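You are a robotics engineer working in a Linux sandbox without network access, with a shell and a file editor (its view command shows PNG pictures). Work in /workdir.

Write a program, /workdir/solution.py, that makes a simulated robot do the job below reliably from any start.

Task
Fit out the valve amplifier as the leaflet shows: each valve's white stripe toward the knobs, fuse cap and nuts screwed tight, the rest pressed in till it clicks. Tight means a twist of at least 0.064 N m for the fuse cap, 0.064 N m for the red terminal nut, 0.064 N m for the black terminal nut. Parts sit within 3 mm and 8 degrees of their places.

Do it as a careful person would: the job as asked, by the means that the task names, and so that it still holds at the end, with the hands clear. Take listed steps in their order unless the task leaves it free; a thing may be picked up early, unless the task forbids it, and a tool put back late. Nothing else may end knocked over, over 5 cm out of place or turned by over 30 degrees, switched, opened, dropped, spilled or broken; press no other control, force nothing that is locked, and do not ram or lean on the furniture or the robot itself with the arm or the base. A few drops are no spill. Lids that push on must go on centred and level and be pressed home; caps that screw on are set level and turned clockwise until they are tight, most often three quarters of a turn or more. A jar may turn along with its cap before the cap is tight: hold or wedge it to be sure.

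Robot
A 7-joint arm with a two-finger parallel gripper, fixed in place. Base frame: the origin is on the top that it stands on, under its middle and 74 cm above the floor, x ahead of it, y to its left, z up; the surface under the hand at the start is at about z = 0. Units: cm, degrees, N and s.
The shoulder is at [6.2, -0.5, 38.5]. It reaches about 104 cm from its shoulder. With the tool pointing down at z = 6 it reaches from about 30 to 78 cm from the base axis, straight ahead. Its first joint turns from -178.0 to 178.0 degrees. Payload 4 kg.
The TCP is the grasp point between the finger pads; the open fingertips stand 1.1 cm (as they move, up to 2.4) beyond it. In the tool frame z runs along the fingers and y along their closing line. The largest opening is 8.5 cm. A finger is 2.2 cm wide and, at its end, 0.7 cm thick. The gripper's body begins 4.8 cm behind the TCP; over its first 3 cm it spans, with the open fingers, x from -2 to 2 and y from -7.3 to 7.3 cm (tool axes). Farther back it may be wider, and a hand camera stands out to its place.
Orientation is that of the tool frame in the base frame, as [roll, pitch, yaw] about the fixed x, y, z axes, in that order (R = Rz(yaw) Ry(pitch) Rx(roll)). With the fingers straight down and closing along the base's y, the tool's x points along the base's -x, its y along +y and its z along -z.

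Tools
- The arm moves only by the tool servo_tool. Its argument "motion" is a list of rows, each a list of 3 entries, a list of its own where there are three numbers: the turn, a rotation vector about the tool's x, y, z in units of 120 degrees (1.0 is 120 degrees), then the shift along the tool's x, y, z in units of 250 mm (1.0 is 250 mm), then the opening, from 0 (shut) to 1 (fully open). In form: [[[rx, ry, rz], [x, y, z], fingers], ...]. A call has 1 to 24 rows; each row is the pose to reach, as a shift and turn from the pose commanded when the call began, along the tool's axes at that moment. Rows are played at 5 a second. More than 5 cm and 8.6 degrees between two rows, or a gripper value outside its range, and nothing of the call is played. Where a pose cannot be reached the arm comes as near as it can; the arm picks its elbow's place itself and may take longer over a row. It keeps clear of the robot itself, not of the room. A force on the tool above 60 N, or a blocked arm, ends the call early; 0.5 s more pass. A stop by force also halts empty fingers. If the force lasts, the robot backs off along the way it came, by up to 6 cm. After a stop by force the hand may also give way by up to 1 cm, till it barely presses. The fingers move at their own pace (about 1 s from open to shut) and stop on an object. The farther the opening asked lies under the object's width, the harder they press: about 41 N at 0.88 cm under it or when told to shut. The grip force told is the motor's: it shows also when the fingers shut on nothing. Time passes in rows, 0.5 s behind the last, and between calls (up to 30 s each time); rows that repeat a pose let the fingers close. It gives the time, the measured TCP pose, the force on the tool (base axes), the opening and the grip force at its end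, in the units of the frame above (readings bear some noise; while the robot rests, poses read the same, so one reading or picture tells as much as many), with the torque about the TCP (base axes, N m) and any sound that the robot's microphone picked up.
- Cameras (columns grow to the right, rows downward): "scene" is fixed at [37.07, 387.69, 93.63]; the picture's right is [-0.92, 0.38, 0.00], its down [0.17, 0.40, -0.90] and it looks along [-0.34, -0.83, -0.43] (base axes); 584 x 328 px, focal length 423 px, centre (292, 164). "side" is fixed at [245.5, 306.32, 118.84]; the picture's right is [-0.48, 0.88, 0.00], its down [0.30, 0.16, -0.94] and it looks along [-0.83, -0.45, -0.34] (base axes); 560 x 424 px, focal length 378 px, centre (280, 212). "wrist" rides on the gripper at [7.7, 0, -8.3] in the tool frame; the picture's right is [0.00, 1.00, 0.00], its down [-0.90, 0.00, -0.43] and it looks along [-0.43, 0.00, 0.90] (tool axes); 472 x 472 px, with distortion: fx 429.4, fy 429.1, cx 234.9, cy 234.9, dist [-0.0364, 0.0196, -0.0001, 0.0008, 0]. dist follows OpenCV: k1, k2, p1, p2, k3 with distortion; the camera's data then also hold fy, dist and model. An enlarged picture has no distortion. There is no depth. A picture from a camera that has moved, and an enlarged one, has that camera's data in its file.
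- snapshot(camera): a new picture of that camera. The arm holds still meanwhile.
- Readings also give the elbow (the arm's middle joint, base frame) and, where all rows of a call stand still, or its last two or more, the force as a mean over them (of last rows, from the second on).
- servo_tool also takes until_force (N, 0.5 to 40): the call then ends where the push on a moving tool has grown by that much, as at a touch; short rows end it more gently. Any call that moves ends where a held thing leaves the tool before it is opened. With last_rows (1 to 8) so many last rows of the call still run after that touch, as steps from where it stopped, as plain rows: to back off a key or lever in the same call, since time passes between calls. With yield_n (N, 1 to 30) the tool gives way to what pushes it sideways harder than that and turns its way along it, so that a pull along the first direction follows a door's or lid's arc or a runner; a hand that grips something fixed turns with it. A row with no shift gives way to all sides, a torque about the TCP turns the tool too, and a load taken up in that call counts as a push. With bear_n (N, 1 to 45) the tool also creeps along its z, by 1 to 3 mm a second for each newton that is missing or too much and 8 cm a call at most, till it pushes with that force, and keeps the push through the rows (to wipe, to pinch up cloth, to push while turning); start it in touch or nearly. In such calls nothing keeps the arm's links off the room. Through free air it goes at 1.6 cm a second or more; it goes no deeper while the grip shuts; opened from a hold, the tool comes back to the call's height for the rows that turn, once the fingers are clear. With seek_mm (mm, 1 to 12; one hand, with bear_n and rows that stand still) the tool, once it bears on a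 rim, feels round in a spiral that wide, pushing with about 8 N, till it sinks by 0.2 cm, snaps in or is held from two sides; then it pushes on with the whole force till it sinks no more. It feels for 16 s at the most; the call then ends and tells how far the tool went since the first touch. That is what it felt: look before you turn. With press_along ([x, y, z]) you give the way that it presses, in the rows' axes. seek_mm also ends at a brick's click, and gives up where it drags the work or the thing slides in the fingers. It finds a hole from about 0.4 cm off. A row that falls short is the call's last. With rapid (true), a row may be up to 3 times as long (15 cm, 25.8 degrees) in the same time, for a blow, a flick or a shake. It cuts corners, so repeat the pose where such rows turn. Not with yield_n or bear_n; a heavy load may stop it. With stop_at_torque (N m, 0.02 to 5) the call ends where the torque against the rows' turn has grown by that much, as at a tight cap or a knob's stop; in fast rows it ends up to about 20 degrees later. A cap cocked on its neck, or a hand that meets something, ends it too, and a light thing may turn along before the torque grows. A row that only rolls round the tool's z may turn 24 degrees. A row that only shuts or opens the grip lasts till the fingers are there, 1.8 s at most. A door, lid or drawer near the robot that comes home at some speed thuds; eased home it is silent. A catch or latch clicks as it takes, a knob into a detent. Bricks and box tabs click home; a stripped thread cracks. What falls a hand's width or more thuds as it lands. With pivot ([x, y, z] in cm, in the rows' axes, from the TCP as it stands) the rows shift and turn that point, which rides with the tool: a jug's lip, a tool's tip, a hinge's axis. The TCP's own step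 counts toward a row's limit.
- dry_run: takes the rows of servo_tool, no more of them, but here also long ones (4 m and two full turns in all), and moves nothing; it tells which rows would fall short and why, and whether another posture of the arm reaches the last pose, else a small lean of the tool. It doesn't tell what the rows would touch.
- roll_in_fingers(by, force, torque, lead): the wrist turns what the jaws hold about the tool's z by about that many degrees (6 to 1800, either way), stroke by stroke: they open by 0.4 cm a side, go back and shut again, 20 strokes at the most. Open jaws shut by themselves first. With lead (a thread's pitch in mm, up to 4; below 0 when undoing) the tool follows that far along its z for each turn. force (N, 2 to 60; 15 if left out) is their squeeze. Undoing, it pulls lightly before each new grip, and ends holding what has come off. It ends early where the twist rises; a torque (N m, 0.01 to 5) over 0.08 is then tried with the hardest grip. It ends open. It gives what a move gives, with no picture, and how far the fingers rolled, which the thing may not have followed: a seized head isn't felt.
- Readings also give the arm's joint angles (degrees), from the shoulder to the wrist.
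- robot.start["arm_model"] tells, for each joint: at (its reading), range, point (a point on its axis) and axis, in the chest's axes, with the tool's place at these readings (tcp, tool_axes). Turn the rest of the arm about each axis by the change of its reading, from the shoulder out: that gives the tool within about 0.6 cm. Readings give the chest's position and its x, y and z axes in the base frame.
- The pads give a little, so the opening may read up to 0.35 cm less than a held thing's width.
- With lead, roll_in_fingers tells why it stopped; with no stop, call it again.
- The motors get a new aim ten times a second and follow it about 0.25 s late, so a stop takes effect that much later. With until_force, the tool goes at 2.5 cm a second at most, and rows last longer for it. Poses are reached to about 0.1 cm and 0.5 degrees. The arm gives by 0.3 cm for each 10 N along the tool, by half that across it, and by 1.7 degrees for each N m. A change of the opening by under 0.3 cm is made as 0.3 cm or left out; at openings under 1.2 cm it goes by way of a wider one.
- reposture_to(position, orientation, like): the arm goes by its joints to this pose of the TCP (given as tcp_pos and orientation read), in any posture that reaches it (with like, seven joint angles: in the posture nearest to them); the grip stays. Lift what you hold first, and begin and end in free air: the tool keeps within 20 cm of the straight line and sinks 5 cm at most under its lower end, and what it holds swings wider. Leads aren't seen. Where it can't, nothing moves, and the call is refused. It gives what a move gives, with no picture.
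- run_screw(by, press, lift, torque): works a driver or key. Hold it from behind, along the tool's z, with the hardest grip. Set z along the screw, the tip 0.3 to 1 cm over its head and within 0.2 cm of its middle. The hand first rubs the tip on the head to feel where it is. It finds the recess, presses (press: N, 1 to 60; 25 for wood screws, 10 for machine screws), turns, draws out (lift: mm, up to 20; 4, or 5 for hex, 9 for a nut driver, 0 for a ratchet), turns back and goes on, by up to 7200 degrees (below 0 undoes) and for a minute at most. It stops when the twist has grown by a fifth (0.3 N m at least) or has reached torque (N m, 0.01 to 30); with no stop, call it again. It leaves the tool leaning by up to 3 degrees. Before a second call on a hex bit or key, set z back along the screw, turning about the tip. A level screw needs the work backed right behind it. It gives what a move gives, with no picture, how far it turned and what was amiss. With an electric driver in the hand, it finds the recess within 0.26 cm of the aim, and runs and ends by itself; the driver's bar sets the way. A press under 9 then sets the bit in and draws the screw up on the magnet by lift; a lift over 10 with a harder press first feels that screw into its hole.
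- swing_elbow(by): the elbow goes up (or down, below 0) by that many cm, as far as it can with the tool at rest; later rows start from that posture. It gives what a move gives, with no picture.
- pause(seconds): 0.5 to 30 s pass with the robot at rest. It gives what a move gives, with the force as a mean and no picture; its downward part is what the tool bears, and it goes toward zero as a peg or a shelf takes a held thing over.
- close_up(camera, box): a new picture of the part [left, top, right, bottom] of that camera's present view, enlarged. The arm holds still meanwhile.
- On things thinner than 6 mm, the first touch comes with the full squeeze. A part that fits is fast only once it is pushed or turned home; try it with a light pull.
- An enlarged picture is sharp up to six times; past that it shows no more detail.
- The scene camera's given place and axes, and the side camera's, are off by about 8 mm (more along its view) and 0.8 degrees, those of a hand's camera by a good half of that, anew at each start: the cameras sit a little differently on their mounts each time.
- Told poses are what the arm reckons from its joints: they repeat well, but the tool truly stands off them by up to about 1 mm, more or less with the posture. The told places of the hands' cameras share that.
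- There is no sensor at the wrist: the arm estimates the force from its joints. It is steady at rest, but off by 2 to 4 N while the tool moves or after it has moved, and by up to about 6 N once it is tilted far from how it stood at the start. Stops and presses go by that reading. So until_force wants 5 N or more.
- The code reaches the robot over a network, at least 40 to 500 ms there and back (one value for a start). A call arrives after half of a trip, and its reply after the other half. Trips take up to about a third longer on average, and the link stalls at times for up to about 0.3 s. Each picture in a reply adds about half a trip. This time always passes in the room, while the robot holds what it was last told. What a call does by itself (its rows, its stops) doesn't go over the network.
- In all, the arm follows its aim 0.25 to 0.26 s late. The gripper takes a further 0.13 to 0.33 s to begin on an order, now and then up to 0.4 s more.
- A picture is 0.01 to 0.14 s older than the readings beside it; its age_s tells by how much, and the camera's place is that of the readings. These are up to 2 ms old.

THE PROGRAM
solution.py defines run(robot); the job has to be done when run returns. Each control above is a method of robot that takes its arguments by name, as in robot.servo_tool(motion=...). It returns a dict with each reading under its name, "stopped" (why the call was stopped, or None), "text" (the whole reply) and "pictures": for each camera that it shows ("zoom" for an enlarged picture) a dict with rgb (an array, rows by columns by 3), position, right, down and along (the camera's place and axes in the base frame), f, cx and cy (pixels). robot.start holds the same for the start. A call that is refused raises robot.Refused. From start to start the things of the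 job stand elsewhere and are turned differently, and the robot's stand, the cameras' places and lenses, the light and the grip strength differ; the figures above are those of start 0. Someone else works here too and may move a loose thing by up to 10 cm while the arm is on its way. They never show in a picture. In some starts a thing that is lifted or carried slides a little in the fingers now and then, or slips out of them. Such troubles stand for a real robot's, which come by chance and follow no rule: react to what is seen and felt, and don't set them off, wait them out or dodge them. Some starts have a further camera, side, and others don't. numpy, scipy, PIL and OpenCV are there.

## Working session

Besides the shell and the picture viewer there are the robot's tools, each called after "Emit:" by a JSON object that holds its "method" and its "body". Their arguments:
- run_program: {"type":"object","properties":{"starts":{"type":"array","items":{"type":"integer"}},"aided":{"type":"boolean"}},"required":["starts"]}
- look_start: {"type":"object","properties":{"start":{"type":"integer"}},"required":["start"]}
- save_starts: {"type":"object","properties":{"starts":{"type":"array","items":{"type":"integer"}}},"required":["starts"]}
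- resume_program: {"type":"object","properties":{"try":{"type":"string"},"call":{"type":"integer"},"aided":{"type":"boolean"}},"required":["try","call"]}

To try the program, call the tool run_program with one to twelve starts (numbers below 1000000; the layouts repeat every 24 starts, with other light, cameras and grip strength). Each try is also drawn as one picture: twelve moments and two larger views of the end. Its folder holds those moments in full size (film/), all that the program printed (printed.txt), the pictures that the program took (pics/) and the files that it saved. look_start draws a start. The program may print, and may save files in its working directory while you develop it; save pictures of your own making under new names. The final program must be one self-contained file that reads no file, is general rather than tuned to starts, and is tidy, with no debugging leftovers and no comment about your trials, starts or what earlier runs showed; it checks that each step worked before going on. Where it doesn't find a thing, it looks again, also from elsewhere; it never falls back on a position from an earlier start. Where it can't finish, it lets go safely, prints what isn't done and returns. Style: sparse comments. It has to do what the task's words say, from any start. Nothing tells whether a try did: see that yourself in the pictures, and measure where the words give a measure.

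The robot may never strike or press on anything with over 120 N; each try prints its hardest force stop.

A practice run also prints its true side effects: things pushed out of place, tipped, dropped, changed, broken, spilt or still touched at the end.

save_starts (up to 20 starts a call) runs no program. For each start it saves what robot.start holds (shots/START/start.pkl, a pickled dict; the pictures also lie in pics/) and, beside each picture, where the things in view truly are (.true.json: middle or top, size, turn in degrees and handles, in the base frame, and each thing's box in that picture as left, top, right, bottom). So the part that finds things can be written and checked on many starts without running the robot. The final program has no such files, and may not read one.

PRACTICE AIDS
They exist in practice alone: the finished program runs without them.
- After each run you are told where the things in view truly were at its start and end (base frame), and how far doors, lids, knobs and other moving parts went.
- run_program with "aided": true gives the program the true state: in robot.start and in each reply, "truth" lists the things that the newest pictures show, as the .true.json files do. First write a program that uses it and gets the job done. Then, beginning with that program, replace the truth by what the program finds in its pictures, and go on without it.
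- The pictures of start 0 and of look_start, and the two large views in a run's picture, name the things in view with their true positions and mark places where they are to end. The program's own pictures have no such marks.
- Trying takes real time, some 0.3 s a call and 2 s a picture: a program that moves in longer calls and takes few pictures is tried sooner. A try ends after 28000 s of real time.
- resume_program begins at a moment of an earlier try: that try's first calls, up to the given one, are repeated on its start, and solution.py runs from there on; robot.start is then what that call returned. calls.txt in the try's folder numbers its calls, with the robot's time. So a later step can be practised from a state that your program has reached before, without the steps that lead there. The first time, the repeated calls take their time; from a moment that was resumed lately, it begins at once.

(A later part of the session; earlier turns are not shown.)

```bash
cd /workdir && wc -l src/*.py
```

```text
    29 src/00_head.py
   233 src/10_geom.py
    80 src/20_model.py
   141 src/22_kinds.py
   170 src/30_view.py
   352 src/40_arm.py
   205 src/50_world.py
   190 src/60_find.py
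   183 src/62_look.py
    61 src/64_grip.py
   208 src/65_plan.py
   320 src/70_handle.py
   189 src/80_job.py
  2361 total
```

```bash
cd /workdir && cat src/00_head.py src/10_geom.py src/20_model.py src/22_kinds.py
```

```text
"""Fits out the valve amplifier. Lengths are in cm, angles in degrees, poses are 4x4 matrices."""
from collections import Counter, namedtuple
from contextlib import suppress
from functools import cache, cached_property
from itertools import islice, product

import cv2
import numpy as np
from scipy.ndimage import distance_transform_edt, map_coordinates
from scipy.optimize import least_squares
from scipy.spatial.transform import Rotation

EX, EY, EZ = np.eye(3)


class Trouble(Exception):
    """A step went wrong; the caller looks again and retries."""


class Blocked(Trouble):
    """There is no way to make a move."""


class Shifted(Trouble):
    """The amplifier isn't where it was."""


class Missing(Trouble):
    """A thing is nowhere to be seen."""
# ---------------------------------------------------------------- geometry

def norm(v):
    return np.linalg.norm(v, axis=-1)


def unit(v):
    return v / np.maximum(norm(v), 1e-9)[..., None]


def wrap(a):
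    return (a + 180) % 360 - 180


def pinch(gap, reach):
    """A cost that grows from 0 to 1 as a gap shrinks from reach to nothing."""
    return np.maximum(1 - gap / reach, 0) ** 2


def heading(v):
    return np.degrees(np.arctan2(v[..., 1], v[..., 0]))


def angle(a, b):
    return np.degrees(np.arccos(np.clip((unit(a) * unit(b)).sum(-1), -1, 1)))


def rot(axis, deg):
    x, y, z = axis
    K = np.array([[0, -z, y], [z, 0, -x], [-y, x, 0]])
    t = np.radians(np.asarray(deg, float))[..., None, None]
    return np.eye(3) + np.sin(t) * K + (1 - np.cos(t)) * (K @ K)


def frame(p=(0, 0, 0), R=np.eye(3)):
    p = np.asarray(p, float)
    T = np.zeros(np.broadcast_shapes(p.shape[:-1], R.shape[:-2]) + (4, 4))
    T[..., :3, :3], T[..., :3, 3], T[..., 3, 3] = R, p, 1
    return T


def turn(axis, deg):
    return frame(R=rot(axis, deg))


def twist(x):
    return frame(x[:3], Rotation.from_rotvec(x[3:6], degrees=True).as_matrix())


def rotvec(R):
    return Rotation.from_matrix(R).as_rotvec(degrees=True)


def euler(R):
    roll = heading(R[2, :0:-1])
    rest = R @ rot(EX, -roll)
    return [float(a) for a in (roll, heading(rest[2, ::-2] * [1, -1]), wrap(heading(rest[:, 1]) - 90))]


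inv = np.linalg.inv


def apply(T, P):
    P = np.asarray(P, float)
    if P.ndim == 1:
        return T[..., :3, :3] @ P + T[..., :3, 3]
    return P @ np.swapaxes(T[..., :3, :3], -1, -2) + T[..., None, :3, 3]


def spaced(a, b, step):
    return np.linspace(a, b, int(np.ceil(np.linalg.norm(np.subtract(b, a)) / step)) + 1)


def lattice(xs, ys, z=0.):
    return np.stack(np.broadcast_arrays(*np.meshgrid(xs, ys), z), -1).astype(float)


def circle(r, z, n):
    t = np.arange(n) * 2 * np.pi / n
    return np.stack([r * np.cos(t), r * np.sin(t), np.full(n, float(z))], 1)


class Round:
    """A solid of revolution, as (z, r) from the bottom up; rims are the circles that show as edges."""

    def __init__(self, profile, colour=None, rims=None, at=(0, 0), sides=True):
        self.z, self.r = np.array(profile, float).T
        self.colour, self.at, self.sides = colour, np.array([*at, 0.]), sides
        self.rims = [profile[0], profile[-1]] if rims is None else rims
        self.centre = self.at + EZ * (self.z[0] + self.z[-1]) / 2
        self.extent = np.array([self.r.max(), self.r.max(), (self.z[-1] - self.z[0]) / 2])

    def distance(self, P):
        z = P[..., 2]
        a = np.hypot(P[..., 0] - self.at[0], P[..., 1] - self.at[1]) - np.interp(z, self.z, self.r)
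        b = np.maximum(self.z[0] - z, z - self.z[-1])
        return np.minimum(np.maximum(a, b), 0) + np.hypot(np.maximum(a, 0), np.maximum(b, 0))

    def skin(self, step):
        """Surface points with their normals and areas."""
        line = np.array([(self.z[0], 0), *zip(self.z, self.r), (self.z[-1], 0)])
        P, N, A = [], [], []
        for a, b in zip(line, line[1:]):
            cuts = spaced(a, b, step)
            dz, dr = unit(b - a)
            for z, r in (cuts[1:] + cuts[:-1]) / 2:
                n = max(3, int(2 * np.pi * r / step))
                P.append(circle(r, z, n))
                N.append(circle(dz, -dr, n))
                A.append(np.full(n, 2 * np.pi * r / n * norm(b - a) / (len(cuts) - 1)))
        return np.vstack(P) + self.at, np.vstack(N), np.hstack(A)

    def hull(self, step):
        z = np.union1d(spaced(self.z[0], self.z[-1], step), [self.z[self.r.argmax()]])
        return np.vstack([circle(r, h, max(6, int(2 * np.pi * r / step) // 4 * 4 + 4))
                          for h, r in zip(z, np.interp(z, self.z, self.r))]) + self.at

    def edges(self, eye, step):
        """Points and tangents of the rims and of the outline seen from eye."""
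        P, D = [np.zeros((0, 3))], [np.zeros((0, 3))]
        for z, r in self.rims:
            ring = circle(r, z, max(8, int(2 * np.pi * r / step)))
            P.append(ring)
            D.append(unit(np.cross(EZ, ring)))
        eye = eye - self.at
        for k in range(len(self.z) - 1 if self.sides else 0):
            dz, dr = self.z[k + 1] - self.z[k], self.r[k + 1] - self.r[k]
            c = (self.r[k] + dr / dz * (eye[2] - self.z[k])) / max(norm(eye[:2]), 1e-6)
            if abs(c) < 1 and dz > step:
                for side in (-1, 1):
                    out = rot(EZ, heading(eye) + side * np.degrees(np.arccos(c)))[:, 0]
                    cuts = spaced(out * self.r[k] + EZ * self.z[k], out * self.r[k + 1] + EZ * self.z[k + 1], step)
                    P.append((cuts[1:] + cuts[:-1]) / 2)
                    D.append(unit(np.diff(cuts, axis=0)))
        return np.vstack(P) + self.at, np.vstack(D)


class Block:
    """A box between two corners, in the frame T; its edges are rounded by bevel."""

    def __init__(self, low, high, colour=None, T=np.eye(4), bevel=0.):
        self.half = np.abs(np.subtract(high, low)) / 2
        self.T = T @ frame(np.add(low, high) / 2)
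        self.colour, self.bevel = colour, bevel
        self.centre, self.extent = self.T[:3, 3], np.abs(self.T[:3, :3]) @ self.half

    def distance(self, P):
        d = np.abs((P - self.centre) @ self.T[:3, :3]) - self.half + self.bevel
        return np.minimum(d.max(-1), 0) + norm(np.maximum(d, 0)) - self.bevel

    def _grid(self, axes):
        return np.stack(np.meshgrid(*axes, indexing="ij"), -1).reshape(-1, 3)

    def skin(self, step):
        cuts = [spaced(-h, h, step) for h in self.half]
        P, N, A = [], [], []
        for k in range(3):
            for side in (-1, 1):
                face = self._grid([[side * self.half[k]] if j == k else (c[1:] + c[:-1]) / 2
                                   for j, c in enumerate(cuts)])
                P.append(face)
                N.append(np.tile(side * self.T[:3, k], (len(face), 1)))
                A.append(np.full(len(face), 4 * self.half.prod() / self.half[k] / len(face)))
        return apply(self.T, np.vstack(P)), np.vstack(N), np.hstack(A)

    def hull(self, step):
        P = self._grid([spaced(-h, h, step) for h in self.half])
        return apply(self.T, P[(np.abs(P) > self.half - 1e-6).any(1)])

    def hit(self, eye, rays):
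        """How many times each ray's length it is from eye to the box."""
        eye, rays = apply(inv(self.T), eye), rays @ self.T[:3, :3] + 1e-9
        a, b = (-self.half - eye) / rays, (self.half - eye) / rays
        near, far = np.minimum(a, b).max(-1), np.maximum(a, b).min(-1)
        return np.where((near < far) & (near > 0), near, np.inf)

    def edges(self, eye, step):
        eye = apply(inv(self.T), eye)
        core = self.half - self.bevel
        P, D = [], []
        for k, along in enumerate(np.eye(3)):
            for corner in self._grid([[0] if j == k else [-1, 1] for j in range(3)]):
                facing = ((eye - corner * self.half) * corner > 0).sum()
                out = unit(np.cross(along, eye - corner * core)) if facing == 1 else unit(corner)
                cuts = spaced(-core[k], core[k], step)
                mid = (cuts[1:] + cuts[:-1])[:, None] / 2
                P.append(corner * core + out * np.sign(out @ corner) * self.bevel + mid * along)
                D.append(np.tile(self.T[:3, k], (len(mid), 1)))
        return apply(self.T, np.vstack(P)), np.vstack(D)


def within(P, centre, extent):
    """The indices of the points that are inside a box."""
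    k = np.nonzero(np.abs(P[:, 2] - centre[2]) < extent[2])[0]
    for j in (0, 1):
        k = k[np.abs(P[k, j] - centre[j]) < extent[j]]
    return k


class Body:
    """Solids that move as one."""

    def __init__(self, solids, pose=np.eye(4)):
        self.solids, self.pose = solids, pose
        corners = np.array([s.centre + side * s.extent for s in solids for side in (-1, 1)] or [EZ])
        self.centre, self.extent = (corners.max(0) + corners.min(0)) / 2, np.ptp(corners, axis=0) / 2

    def distance(self, P, reach=3.):
        """How far the points are from the body; anything beyond reach reads as reach."""
        flat = P.reshape(-1, 3)
        d = np.full(len(flat), reach, float)
        close = within(flat, apply(self.pose, self.centre), np.abs(self.pose[:3, :3]) @ self.extent + reach)
        if len(close):
            L = apply(inv(self.pose), flat[close])
            for s in self.solids:
                near = within(L, s.centre, s.extent + reach)
                if len(near):
                    d[close[near]] = np.minimum(d[close[near]], s.distance(L[near]))
        return d.reshape(P.shape[:-1])


def hidden(P, eye, bodies):
    """Which of the points are out of sight from eye."""
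    way = np.r_[np.arange(.15, 2, .15), np.arange(2, norm(eye - P).max(), .5)]
    rays = P[:, None] + np.minimum(way, norm(eye - P)[:, None] - 2)[..., None] * unit(eye - P)[:, None]
    lost = np.zeros(len(P), bool)
    for body in bodies:
        if not lost.all():
            opaque = Body([s for s in body.solids if s.colour != "glass"], body.pose)
            lost[~lost] = opaque.distance(rays[~lost], .1).min(1) < -.035
    return lost


# ---------------------------------------------------------------- the hand, the amplifier and its parts

OPEN = 8.5


def tip(opening):
    """How far the fingertips stand beyond the TCP."""
    return np.sqrt(5.71 ** 2 - (opening / 2 - .49) ** 2) - 3.25


def bar(a, b, half, wide):
    """A link of a finger between two points (y, z)."""
    along = np.subtract(b, a)
    return Block((-wide, -.6 * half, -half), (wide, norm(along) + .6 * half, half), T=frame((0, *a), rot(EX, heading(along))))


@cache
def finger_solids(opening):
    """The two pads, then the links behind them."""
    y, z = opening / 2, tip(opening)
    crank = (3.06, -8.4) + 3.21 * rot(EZ, 30 - np.degrees(np.arcsin((y - .49) / 5.71)))[:2, 0]
    links = [((y + .85, z - 2.4), (y + 2.55, z - 5.1), .55, 1.35), ((y + 2.55, z - 5.1), crank, .55, 1.35),
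             (crank, (3.06, -8.4), .65, 1.35), ((y + .75, z - 4.45), (1.32, -7.8), .55, 1.95)]
    return [Block((-1.1, side * y, z), (1.1, side * (y + .78), z - 3.75)) for side in (-1, 1)] + [
        bar(np.multiply(a, (side, 1)), np.multiply(b, (side, 1)), *size) for a, b, *size in links for side in (-1, 1)]


WRIST = [Block((-2, -3.8, -10.5), (2, 3.8, -6)), Round([(-28, 4), (-10, 4), (-7.8, 3.6)]),
         Block((-5.6, -2, -12.5), (-3, 2, -8.5)), Block((3.5, -1.3, -12), (9.7, 1.3, -7.8)),
         Block((3, -4.6, -16.5), (7.7, 4.6, -13.5))]


@cache
def hand_balls(opening):
    """Points on the hand, and the room that each of them needs."""
    fingers = finger_solids(opening)
    shells = [(s.hull(.6), .1) for s in fingers[:2]] + [(s.hull(1.2), .2) for s in fingers[2:]]
    shells += [(s.hull(2), .5) for s in WRIST]
    P = np.vstack([p for p, _ in shells])
    outside = Body(fingers + WRIST).distance(P) > -.1
    return P[outside], np.hstack([np.full(len(p), r) for p, r in shells])[outside]


# The robot's plate, foot and column, and the mast with its head.
STAND = Body([Block((-9.2, -13.2, 6.8), (12.2, 22.2, 10.2)), Round([(0, 11.2), (3.5, 11.2), (7, 10.3)]),
              Round([(10, 5), (44, 5.5)], at=(6, 0)), Round([(10, 4.5), (12, 4.5), (12.1, 3), (90, 3)], at=(-6, 17.5)),
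              Block((-8, 12, 82), (2, 23, 90))])
NOOKS = np.array([(9, -9, 1), (9, 11, 1), (6, 18, 1), (-6, -11, 1), (-3, 17, 1)], float)


def overhang(P):
    """How far the points are under the robot's plate."""
    plate = STAND.solids[0]
    return (plate.half - np.abs(P - plate.centre))[..., :2].min(-1)


# The amplifier's frame has x to the right and y toward the back; the knobs are at -y.
DECK, FRONT = 5.6, -6.8
SOCKETS = [(6.6 * k, -.4) for k in range(-2, 3)]
RINGS, CORES = [(-4, 6.2), (4, 6.2)], [(-12.5, 6.2), (12.5, 6.2)]
HOLES = np.array([(x + side * dx, y + dy, 7) for x, y in SOCKETS for side in (-1, 1)
                  for dx, dy in ((.557, .586), (.595, -.572))])


def post(x, *steps):
    return [Round([(DECK, r), (z, r)], at=(x, FRONT), rims=[(z, r)]) for z, r in steps]


CHASSIS = [Block((-17, -10, 0), (17, 10, DECK), bevel=.1),
           *[Block((x - 2.45, y - 2.65, 5), (x + 2.45, y + 2.65, 10.6), bevel=.15) for x, y in CORES],
           *[Round([(DECK, 1.75), (7, 1.75)], at=at) for at in SOCKETS],
           *[Round([(DECK, 2.15), (6.9, 2.15)], at=at, rims=[(DECK, 2.15), (6.9, 2.15), (6.9, 1.8)]) for at in RINGS],
           *post(-14, (7.1, .85), (7.8, .6)), *post(-9.2, (5.9, .9), (6.7, .5)),
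           *post(-3.3, (6.95, .3)), *post(3, (6.95, .3)),
           *post(9, (6.1, .875), (7.2, .275)), *post(13.8, (6.1, .875), (7.2, .275))]
*PITS, FUSE_PIT = np.array([(x, y, 0) for x in (-6.8, 0, 6.8) for y in (3.6, -3.6)])
HOLDER = [Block((-9.3, -6.1, 0), (9.3, 6.1, 1.6)),
          *[Round([(1, 1.03), (1.6, 1.03)], at=at[:2], rims=[(1.6, 1.03)], sides=False) for at in PITS]]
SLOPE = frame((0, -9.67, .5), rot(EX, 60))
LEAFLET = [Block((-21, 0, -.2), (21, 30, 0), T=SLOPE), Block((-21, 0, -16), (21, 30, -.2), T=SLOPE)]
# Brightness, red over green and green over blue, as logarithms beside the bench's wood:
# means and spreads, in full light and, where that differs, in shadow or on an upright side.
SHADES = {"red": [((-.7, .76, -.22), (.35, .17, .08)), ((-1.2, .8, -.03), (.3, .14, .11))],
          "blue": [((-.45, -.52, -.77), (.4, .14, .13))],
          "green": [((0, -.88, .24), (.35, .2, .15))],
          "brown": [((-.65, .14, -.26), (.25, .09, .055)), ((-.65, .24, -.28), (.2, .06, .05)), ((-1.25, .32, -.06), (.35, .08, .11))],
          "grey": [((-.35, -.2, -.34), (.13, .045, .05)), ((-.96, -.12, -.26), (.22, .045, .06))],
          "black": [((-.85, -.16, -.28), (.22, .06, .07)), ((-1.35, -.03, -.12), (.2, .07, .1))],
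          "silver": [((.3, -.19, -.31), (.33, .045, .055))],
          "glass": [((-.12, -.17, -.27), (.25, .045, .06))],
          "dark": [((-1.5, -.13, -.3), (.5, .07, .08)), ((-1.1, -.02, -.03), (.35, .06, .09))],
          "deck": [((.45, -.12, -.15), (.4, .035, .04))],
          "wood": [((-.1, .01, .01), (.4, .04, .045))]}
COLOURS = list(SHADES)
COLOURLESS = np.isin(COLOURS, ("grey", "black", "silver", "glass", "dark"))


class Skin:
    """The painted outside of some solids, as points. Shiny sides mirror the bench."""

    def __init__(self, solids, step, shiny=False):
        patches = [(*s.skin(step), s.colour) for s in solids if s.colour]
        P, N, A = (np.concatenate([patch[k] for patch in patches]) for k in range(3))
        paint = np.hstack([[COLOURS.index(patch[3])] * len(patch[0]) for patch in patches])
        bare = Body(solids).distance(P + .005 * N) > 0
        self.points, self.normals, self.paint, self.shiny = P[bare], N[bare], paint[bare], shiny
        self.area, self.middle = A[bare].sum(), P.mean(0)
        self.weights = A[bare]


class Kind:
    """A sort of part. Its frame has z up its axis from the bottom; a valve's stripe is at -y.

    holds are the heights on the axis to grip it at, the best first; home is the height of its bottom when it is
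    fitted, and entry the height at which it can first touch its seat. thread is the length and the pitch of its
    thread. Lying down, its top is raised by lean. If its bottom is hollow, mouth tells at which shares of its
    width it shows the hollow and the rim round that, and how much darker the hollow is at least.
    """

    def __init__(self, name, solids, holds, home, entry, thread=None, keyed=False, shiny=False, lean=0, paint=None, mouth=None):
        self.name, self.solids, self.holds, self.home, self.entry = name, solids, holds, home, entry
        self.thread, self.keyed, self.lean, self.round = thread, keyed, lean, isinstance(solids[0], Round)
        self.mouth, self.hull = mouth, np.vstack([s.hull(.8) for s in solids])
        self.height, self.radius = self.hull[:, 2].max(), norm(self.hull[:, :2]).max()
        self.colours = sorted({s.colour for s in paint or solids} - {None})
        self.skin = Skin(paint or solids, np.clip(self.radius / 3, .2, .9), shiny)
        self.spins = np.arange(0, 360, 18 if keyed else 15 if self.round else 180)

    def rest(self, tilt):
        """Its pose on a level top: upright (0), lying with its top toward x (90) or upside down (180)."""
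        T = turn(EY, tilt - self.lean * (tilt == 90)) @ frame(-self.solids[0].centre)
        return frame(-EZ * apply(T, self.hull)[:, 2].min()) @ T

    def width(self, height, spin):
        if self.round:
            return 2 * max(np.interp(height, s.z, s.r, 0, 0) for s in self.solids)
        return 2 * self.solids[0].half[0 if spin else 1]


def valve(name, colour, base, lean, glass):
    solids = [Round([(1.2, base), (3.6, base)], colour), Round(glass, "glass", rims=[]),
              Round([(0, .95), (1.2, .95)], rims=[], sides=False)]
    (top, _), widest = glass[-1], glass[1][1]
    inside = [Round([(3.6, base), (3.7, base)]), Round([(4.6, .45 * widest), (.55 * top + 2.7, .45 * widest)], "glass"),
              Round([(top - .7, .65 * widest), (top - .2, .5 * widest)], "silver")]
    return Kind(name, solids, [(glass[1][0] + glass[2][0]) / 2, 2.4], 5.95, 7, keyed=True, lean=lean, paint=solids[:1] + inside)


def knob(name, r, disc, top):
    return Kind(name, [Round([(0, r), (top - .13, r)], "brown"), Round([(1.6, disc), (top, disc)], "silver", [(top, disc)])],
                [1], 5.9, 6.95, mouth=(.09, .5, .45))


def domed(name, colour, r, rim, top, home, entry, thread=None):
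    solids = [Round([(0, r), (rim, r), (top, .4 * r)], colour, [(0, r), (rim, r)])]
    return Kind(name, solids, [rim * .6], home, entry, thread, mouth=(.14, .82, .45))


COVER = Kind("transformer cover", [Block((-2.8, -3, 0), (2.8, 3, 5.8), "brown", bevel=.2)], [3.8, 4.6, 2.6], DECK, 10.6,
             shiny=True, mouth=(.6, .955, .85))
CAPACITOR = Kind("capacitor", [Round([(0, 1.75), (6.2, 1.75)], "blue"), Round([(4.7, 1.76), (5.1, 1.76)], "silver"),
                               Round([(6.1, 1.55), (6.21, 1.55)], "silver", rims=[])], [4, 3, 5], DECK, 6.9)
FUSE = Kind("fuse", [Round([(0, .3), (3.2, .3)], "silver")], [2.75, 1.6], 5.8, 7.8)
CAP = domed("fuse cap", "grey", 1.1, 2.165, 2.3, 7.15, 9, (.45, .15))
RED = domed("red terminal nut", "red", .945, 1.55, 1.7, 6.22, 7.2, (.48, .08))
BLACK = domed("black terminal nut", "black", .945, 1.55, 1.7, 6.22, 7.2, (.48, .08))
LENS = domed("lamp lens", "green", .9, 1.07, 1.5, 6.05, 6.7)
VOLUME, TONE = knob("large knob", 1.69, 1.106, 1.83), knob("small knob", 1.19, .786, 1.79)
SMALL = valve("small valve", "red", 1.45, -1, [(3.6, 1.35), (5.4, 1.42), (6.2, 1.42), (7.7, 1.2), (8.3, .6), (8.4, .2)])
MEDIUM = valve("medium valve", "blue", 1.55, 2, [(3.6, 1.45), (5.9, 1.87), (7, 1.87), (9.1, 1.57), (9.8, .9), (10, .3)])
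LARGE = valve("large valve", "brown", 1.65, 4.5,
              [(3.6, 1.55), (6.9, 2.22), (8.2, 2.22), (10.7, 1.85), (11.5, 1.05), (11.7, .3)])
CAN = [Round([(0, 2.05), (9.8, 2.05)], "silver"), Round([(9.7, 1.2), (9.81, 1.2)], "dark"), Round([(-.01, 1.8), (.1, 1.8)], "dark")]
SHIELD = Kind("valve shield", CAN[:1], [7.2, 5, 8.5, 2.6], DECK, 14.4, shiny=True, paint=CAN, mouth=(.74, .95, .42))
LOOKALIKES = {CAP: BLACK, BLACK: CAP, VOLUME: TONE, TONE: VOLUME}

# The leaflet's order.
STEPS = [(COVER, CORES[0]), (COVER, CORES[1]), (CAPACITOR, RINGS[0]), (CAPACITOR, RINGS[1]),
         (FUSE, (-14, FRONT)), (CAP, (-14, FRONT)), (RED, (9, FRONT)), (BLACK, (13.8, FRONT)),
         (LENS, (-9.2, FRONT)), (VOLUME, (-3.3, FRONT)), (TONE, (3, FRONT)),
         (SMALL, SOCKETS[0]), (SMALL, SOCKETS[4]), (SHIELD, SOCKETS[0]), (SHIELD, SOCKETS[4]),
         (MEDIUM, SOCKETS[2]), (LARGE, SOCKETS[1]), (LARGE, SOCKETS[3])]


class Part(Body):
    """A part where it was last seen.

    keyed tells that a valve's turn about its axis is known, seat where it has been put, and fast that it holds there.
    """

    def __init__(self, kind, pose, score=0.):
        super().__init__(kind.solids, pose)
        self.kind, self.score = kind, score
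        self.keyed = self.checked = self.fast = False
        self.seat = self.grasp = self.width = self.imprint = None

    @property
    def middle(self):
        return apply(self.pose, EZ * self.kind.height / 2)

    @property
    def tilt(self):
        return angle(self.pose[:3, 2], EZ)

    @property
    def lying(self):
        return 45 < self.tilt < 135

    @property
    def bottom(self):
        return apply(self.pose, self.kind.hull)[:, 2].min()

    def levelled(self):
        """Its nearest pose in which it could rest on a level top, at the same middle."""
        up = self.pose[2, :3]
        if self.kind.round and self.lying:
            level = unit(up * [1, 1, 0]) + EZ * np.tan(np.radians(self.kind.lean))
        else:
            level = np.sign(up) * (np.abs(up) == np.abs(up).max())
        R = self.pose[:3, :3] @ Rotation.align_vectors([up], [level])[0].as_matrix()
        return frame(self.middle, R) @ frame(-EZ * self.kind.height / 2)
```

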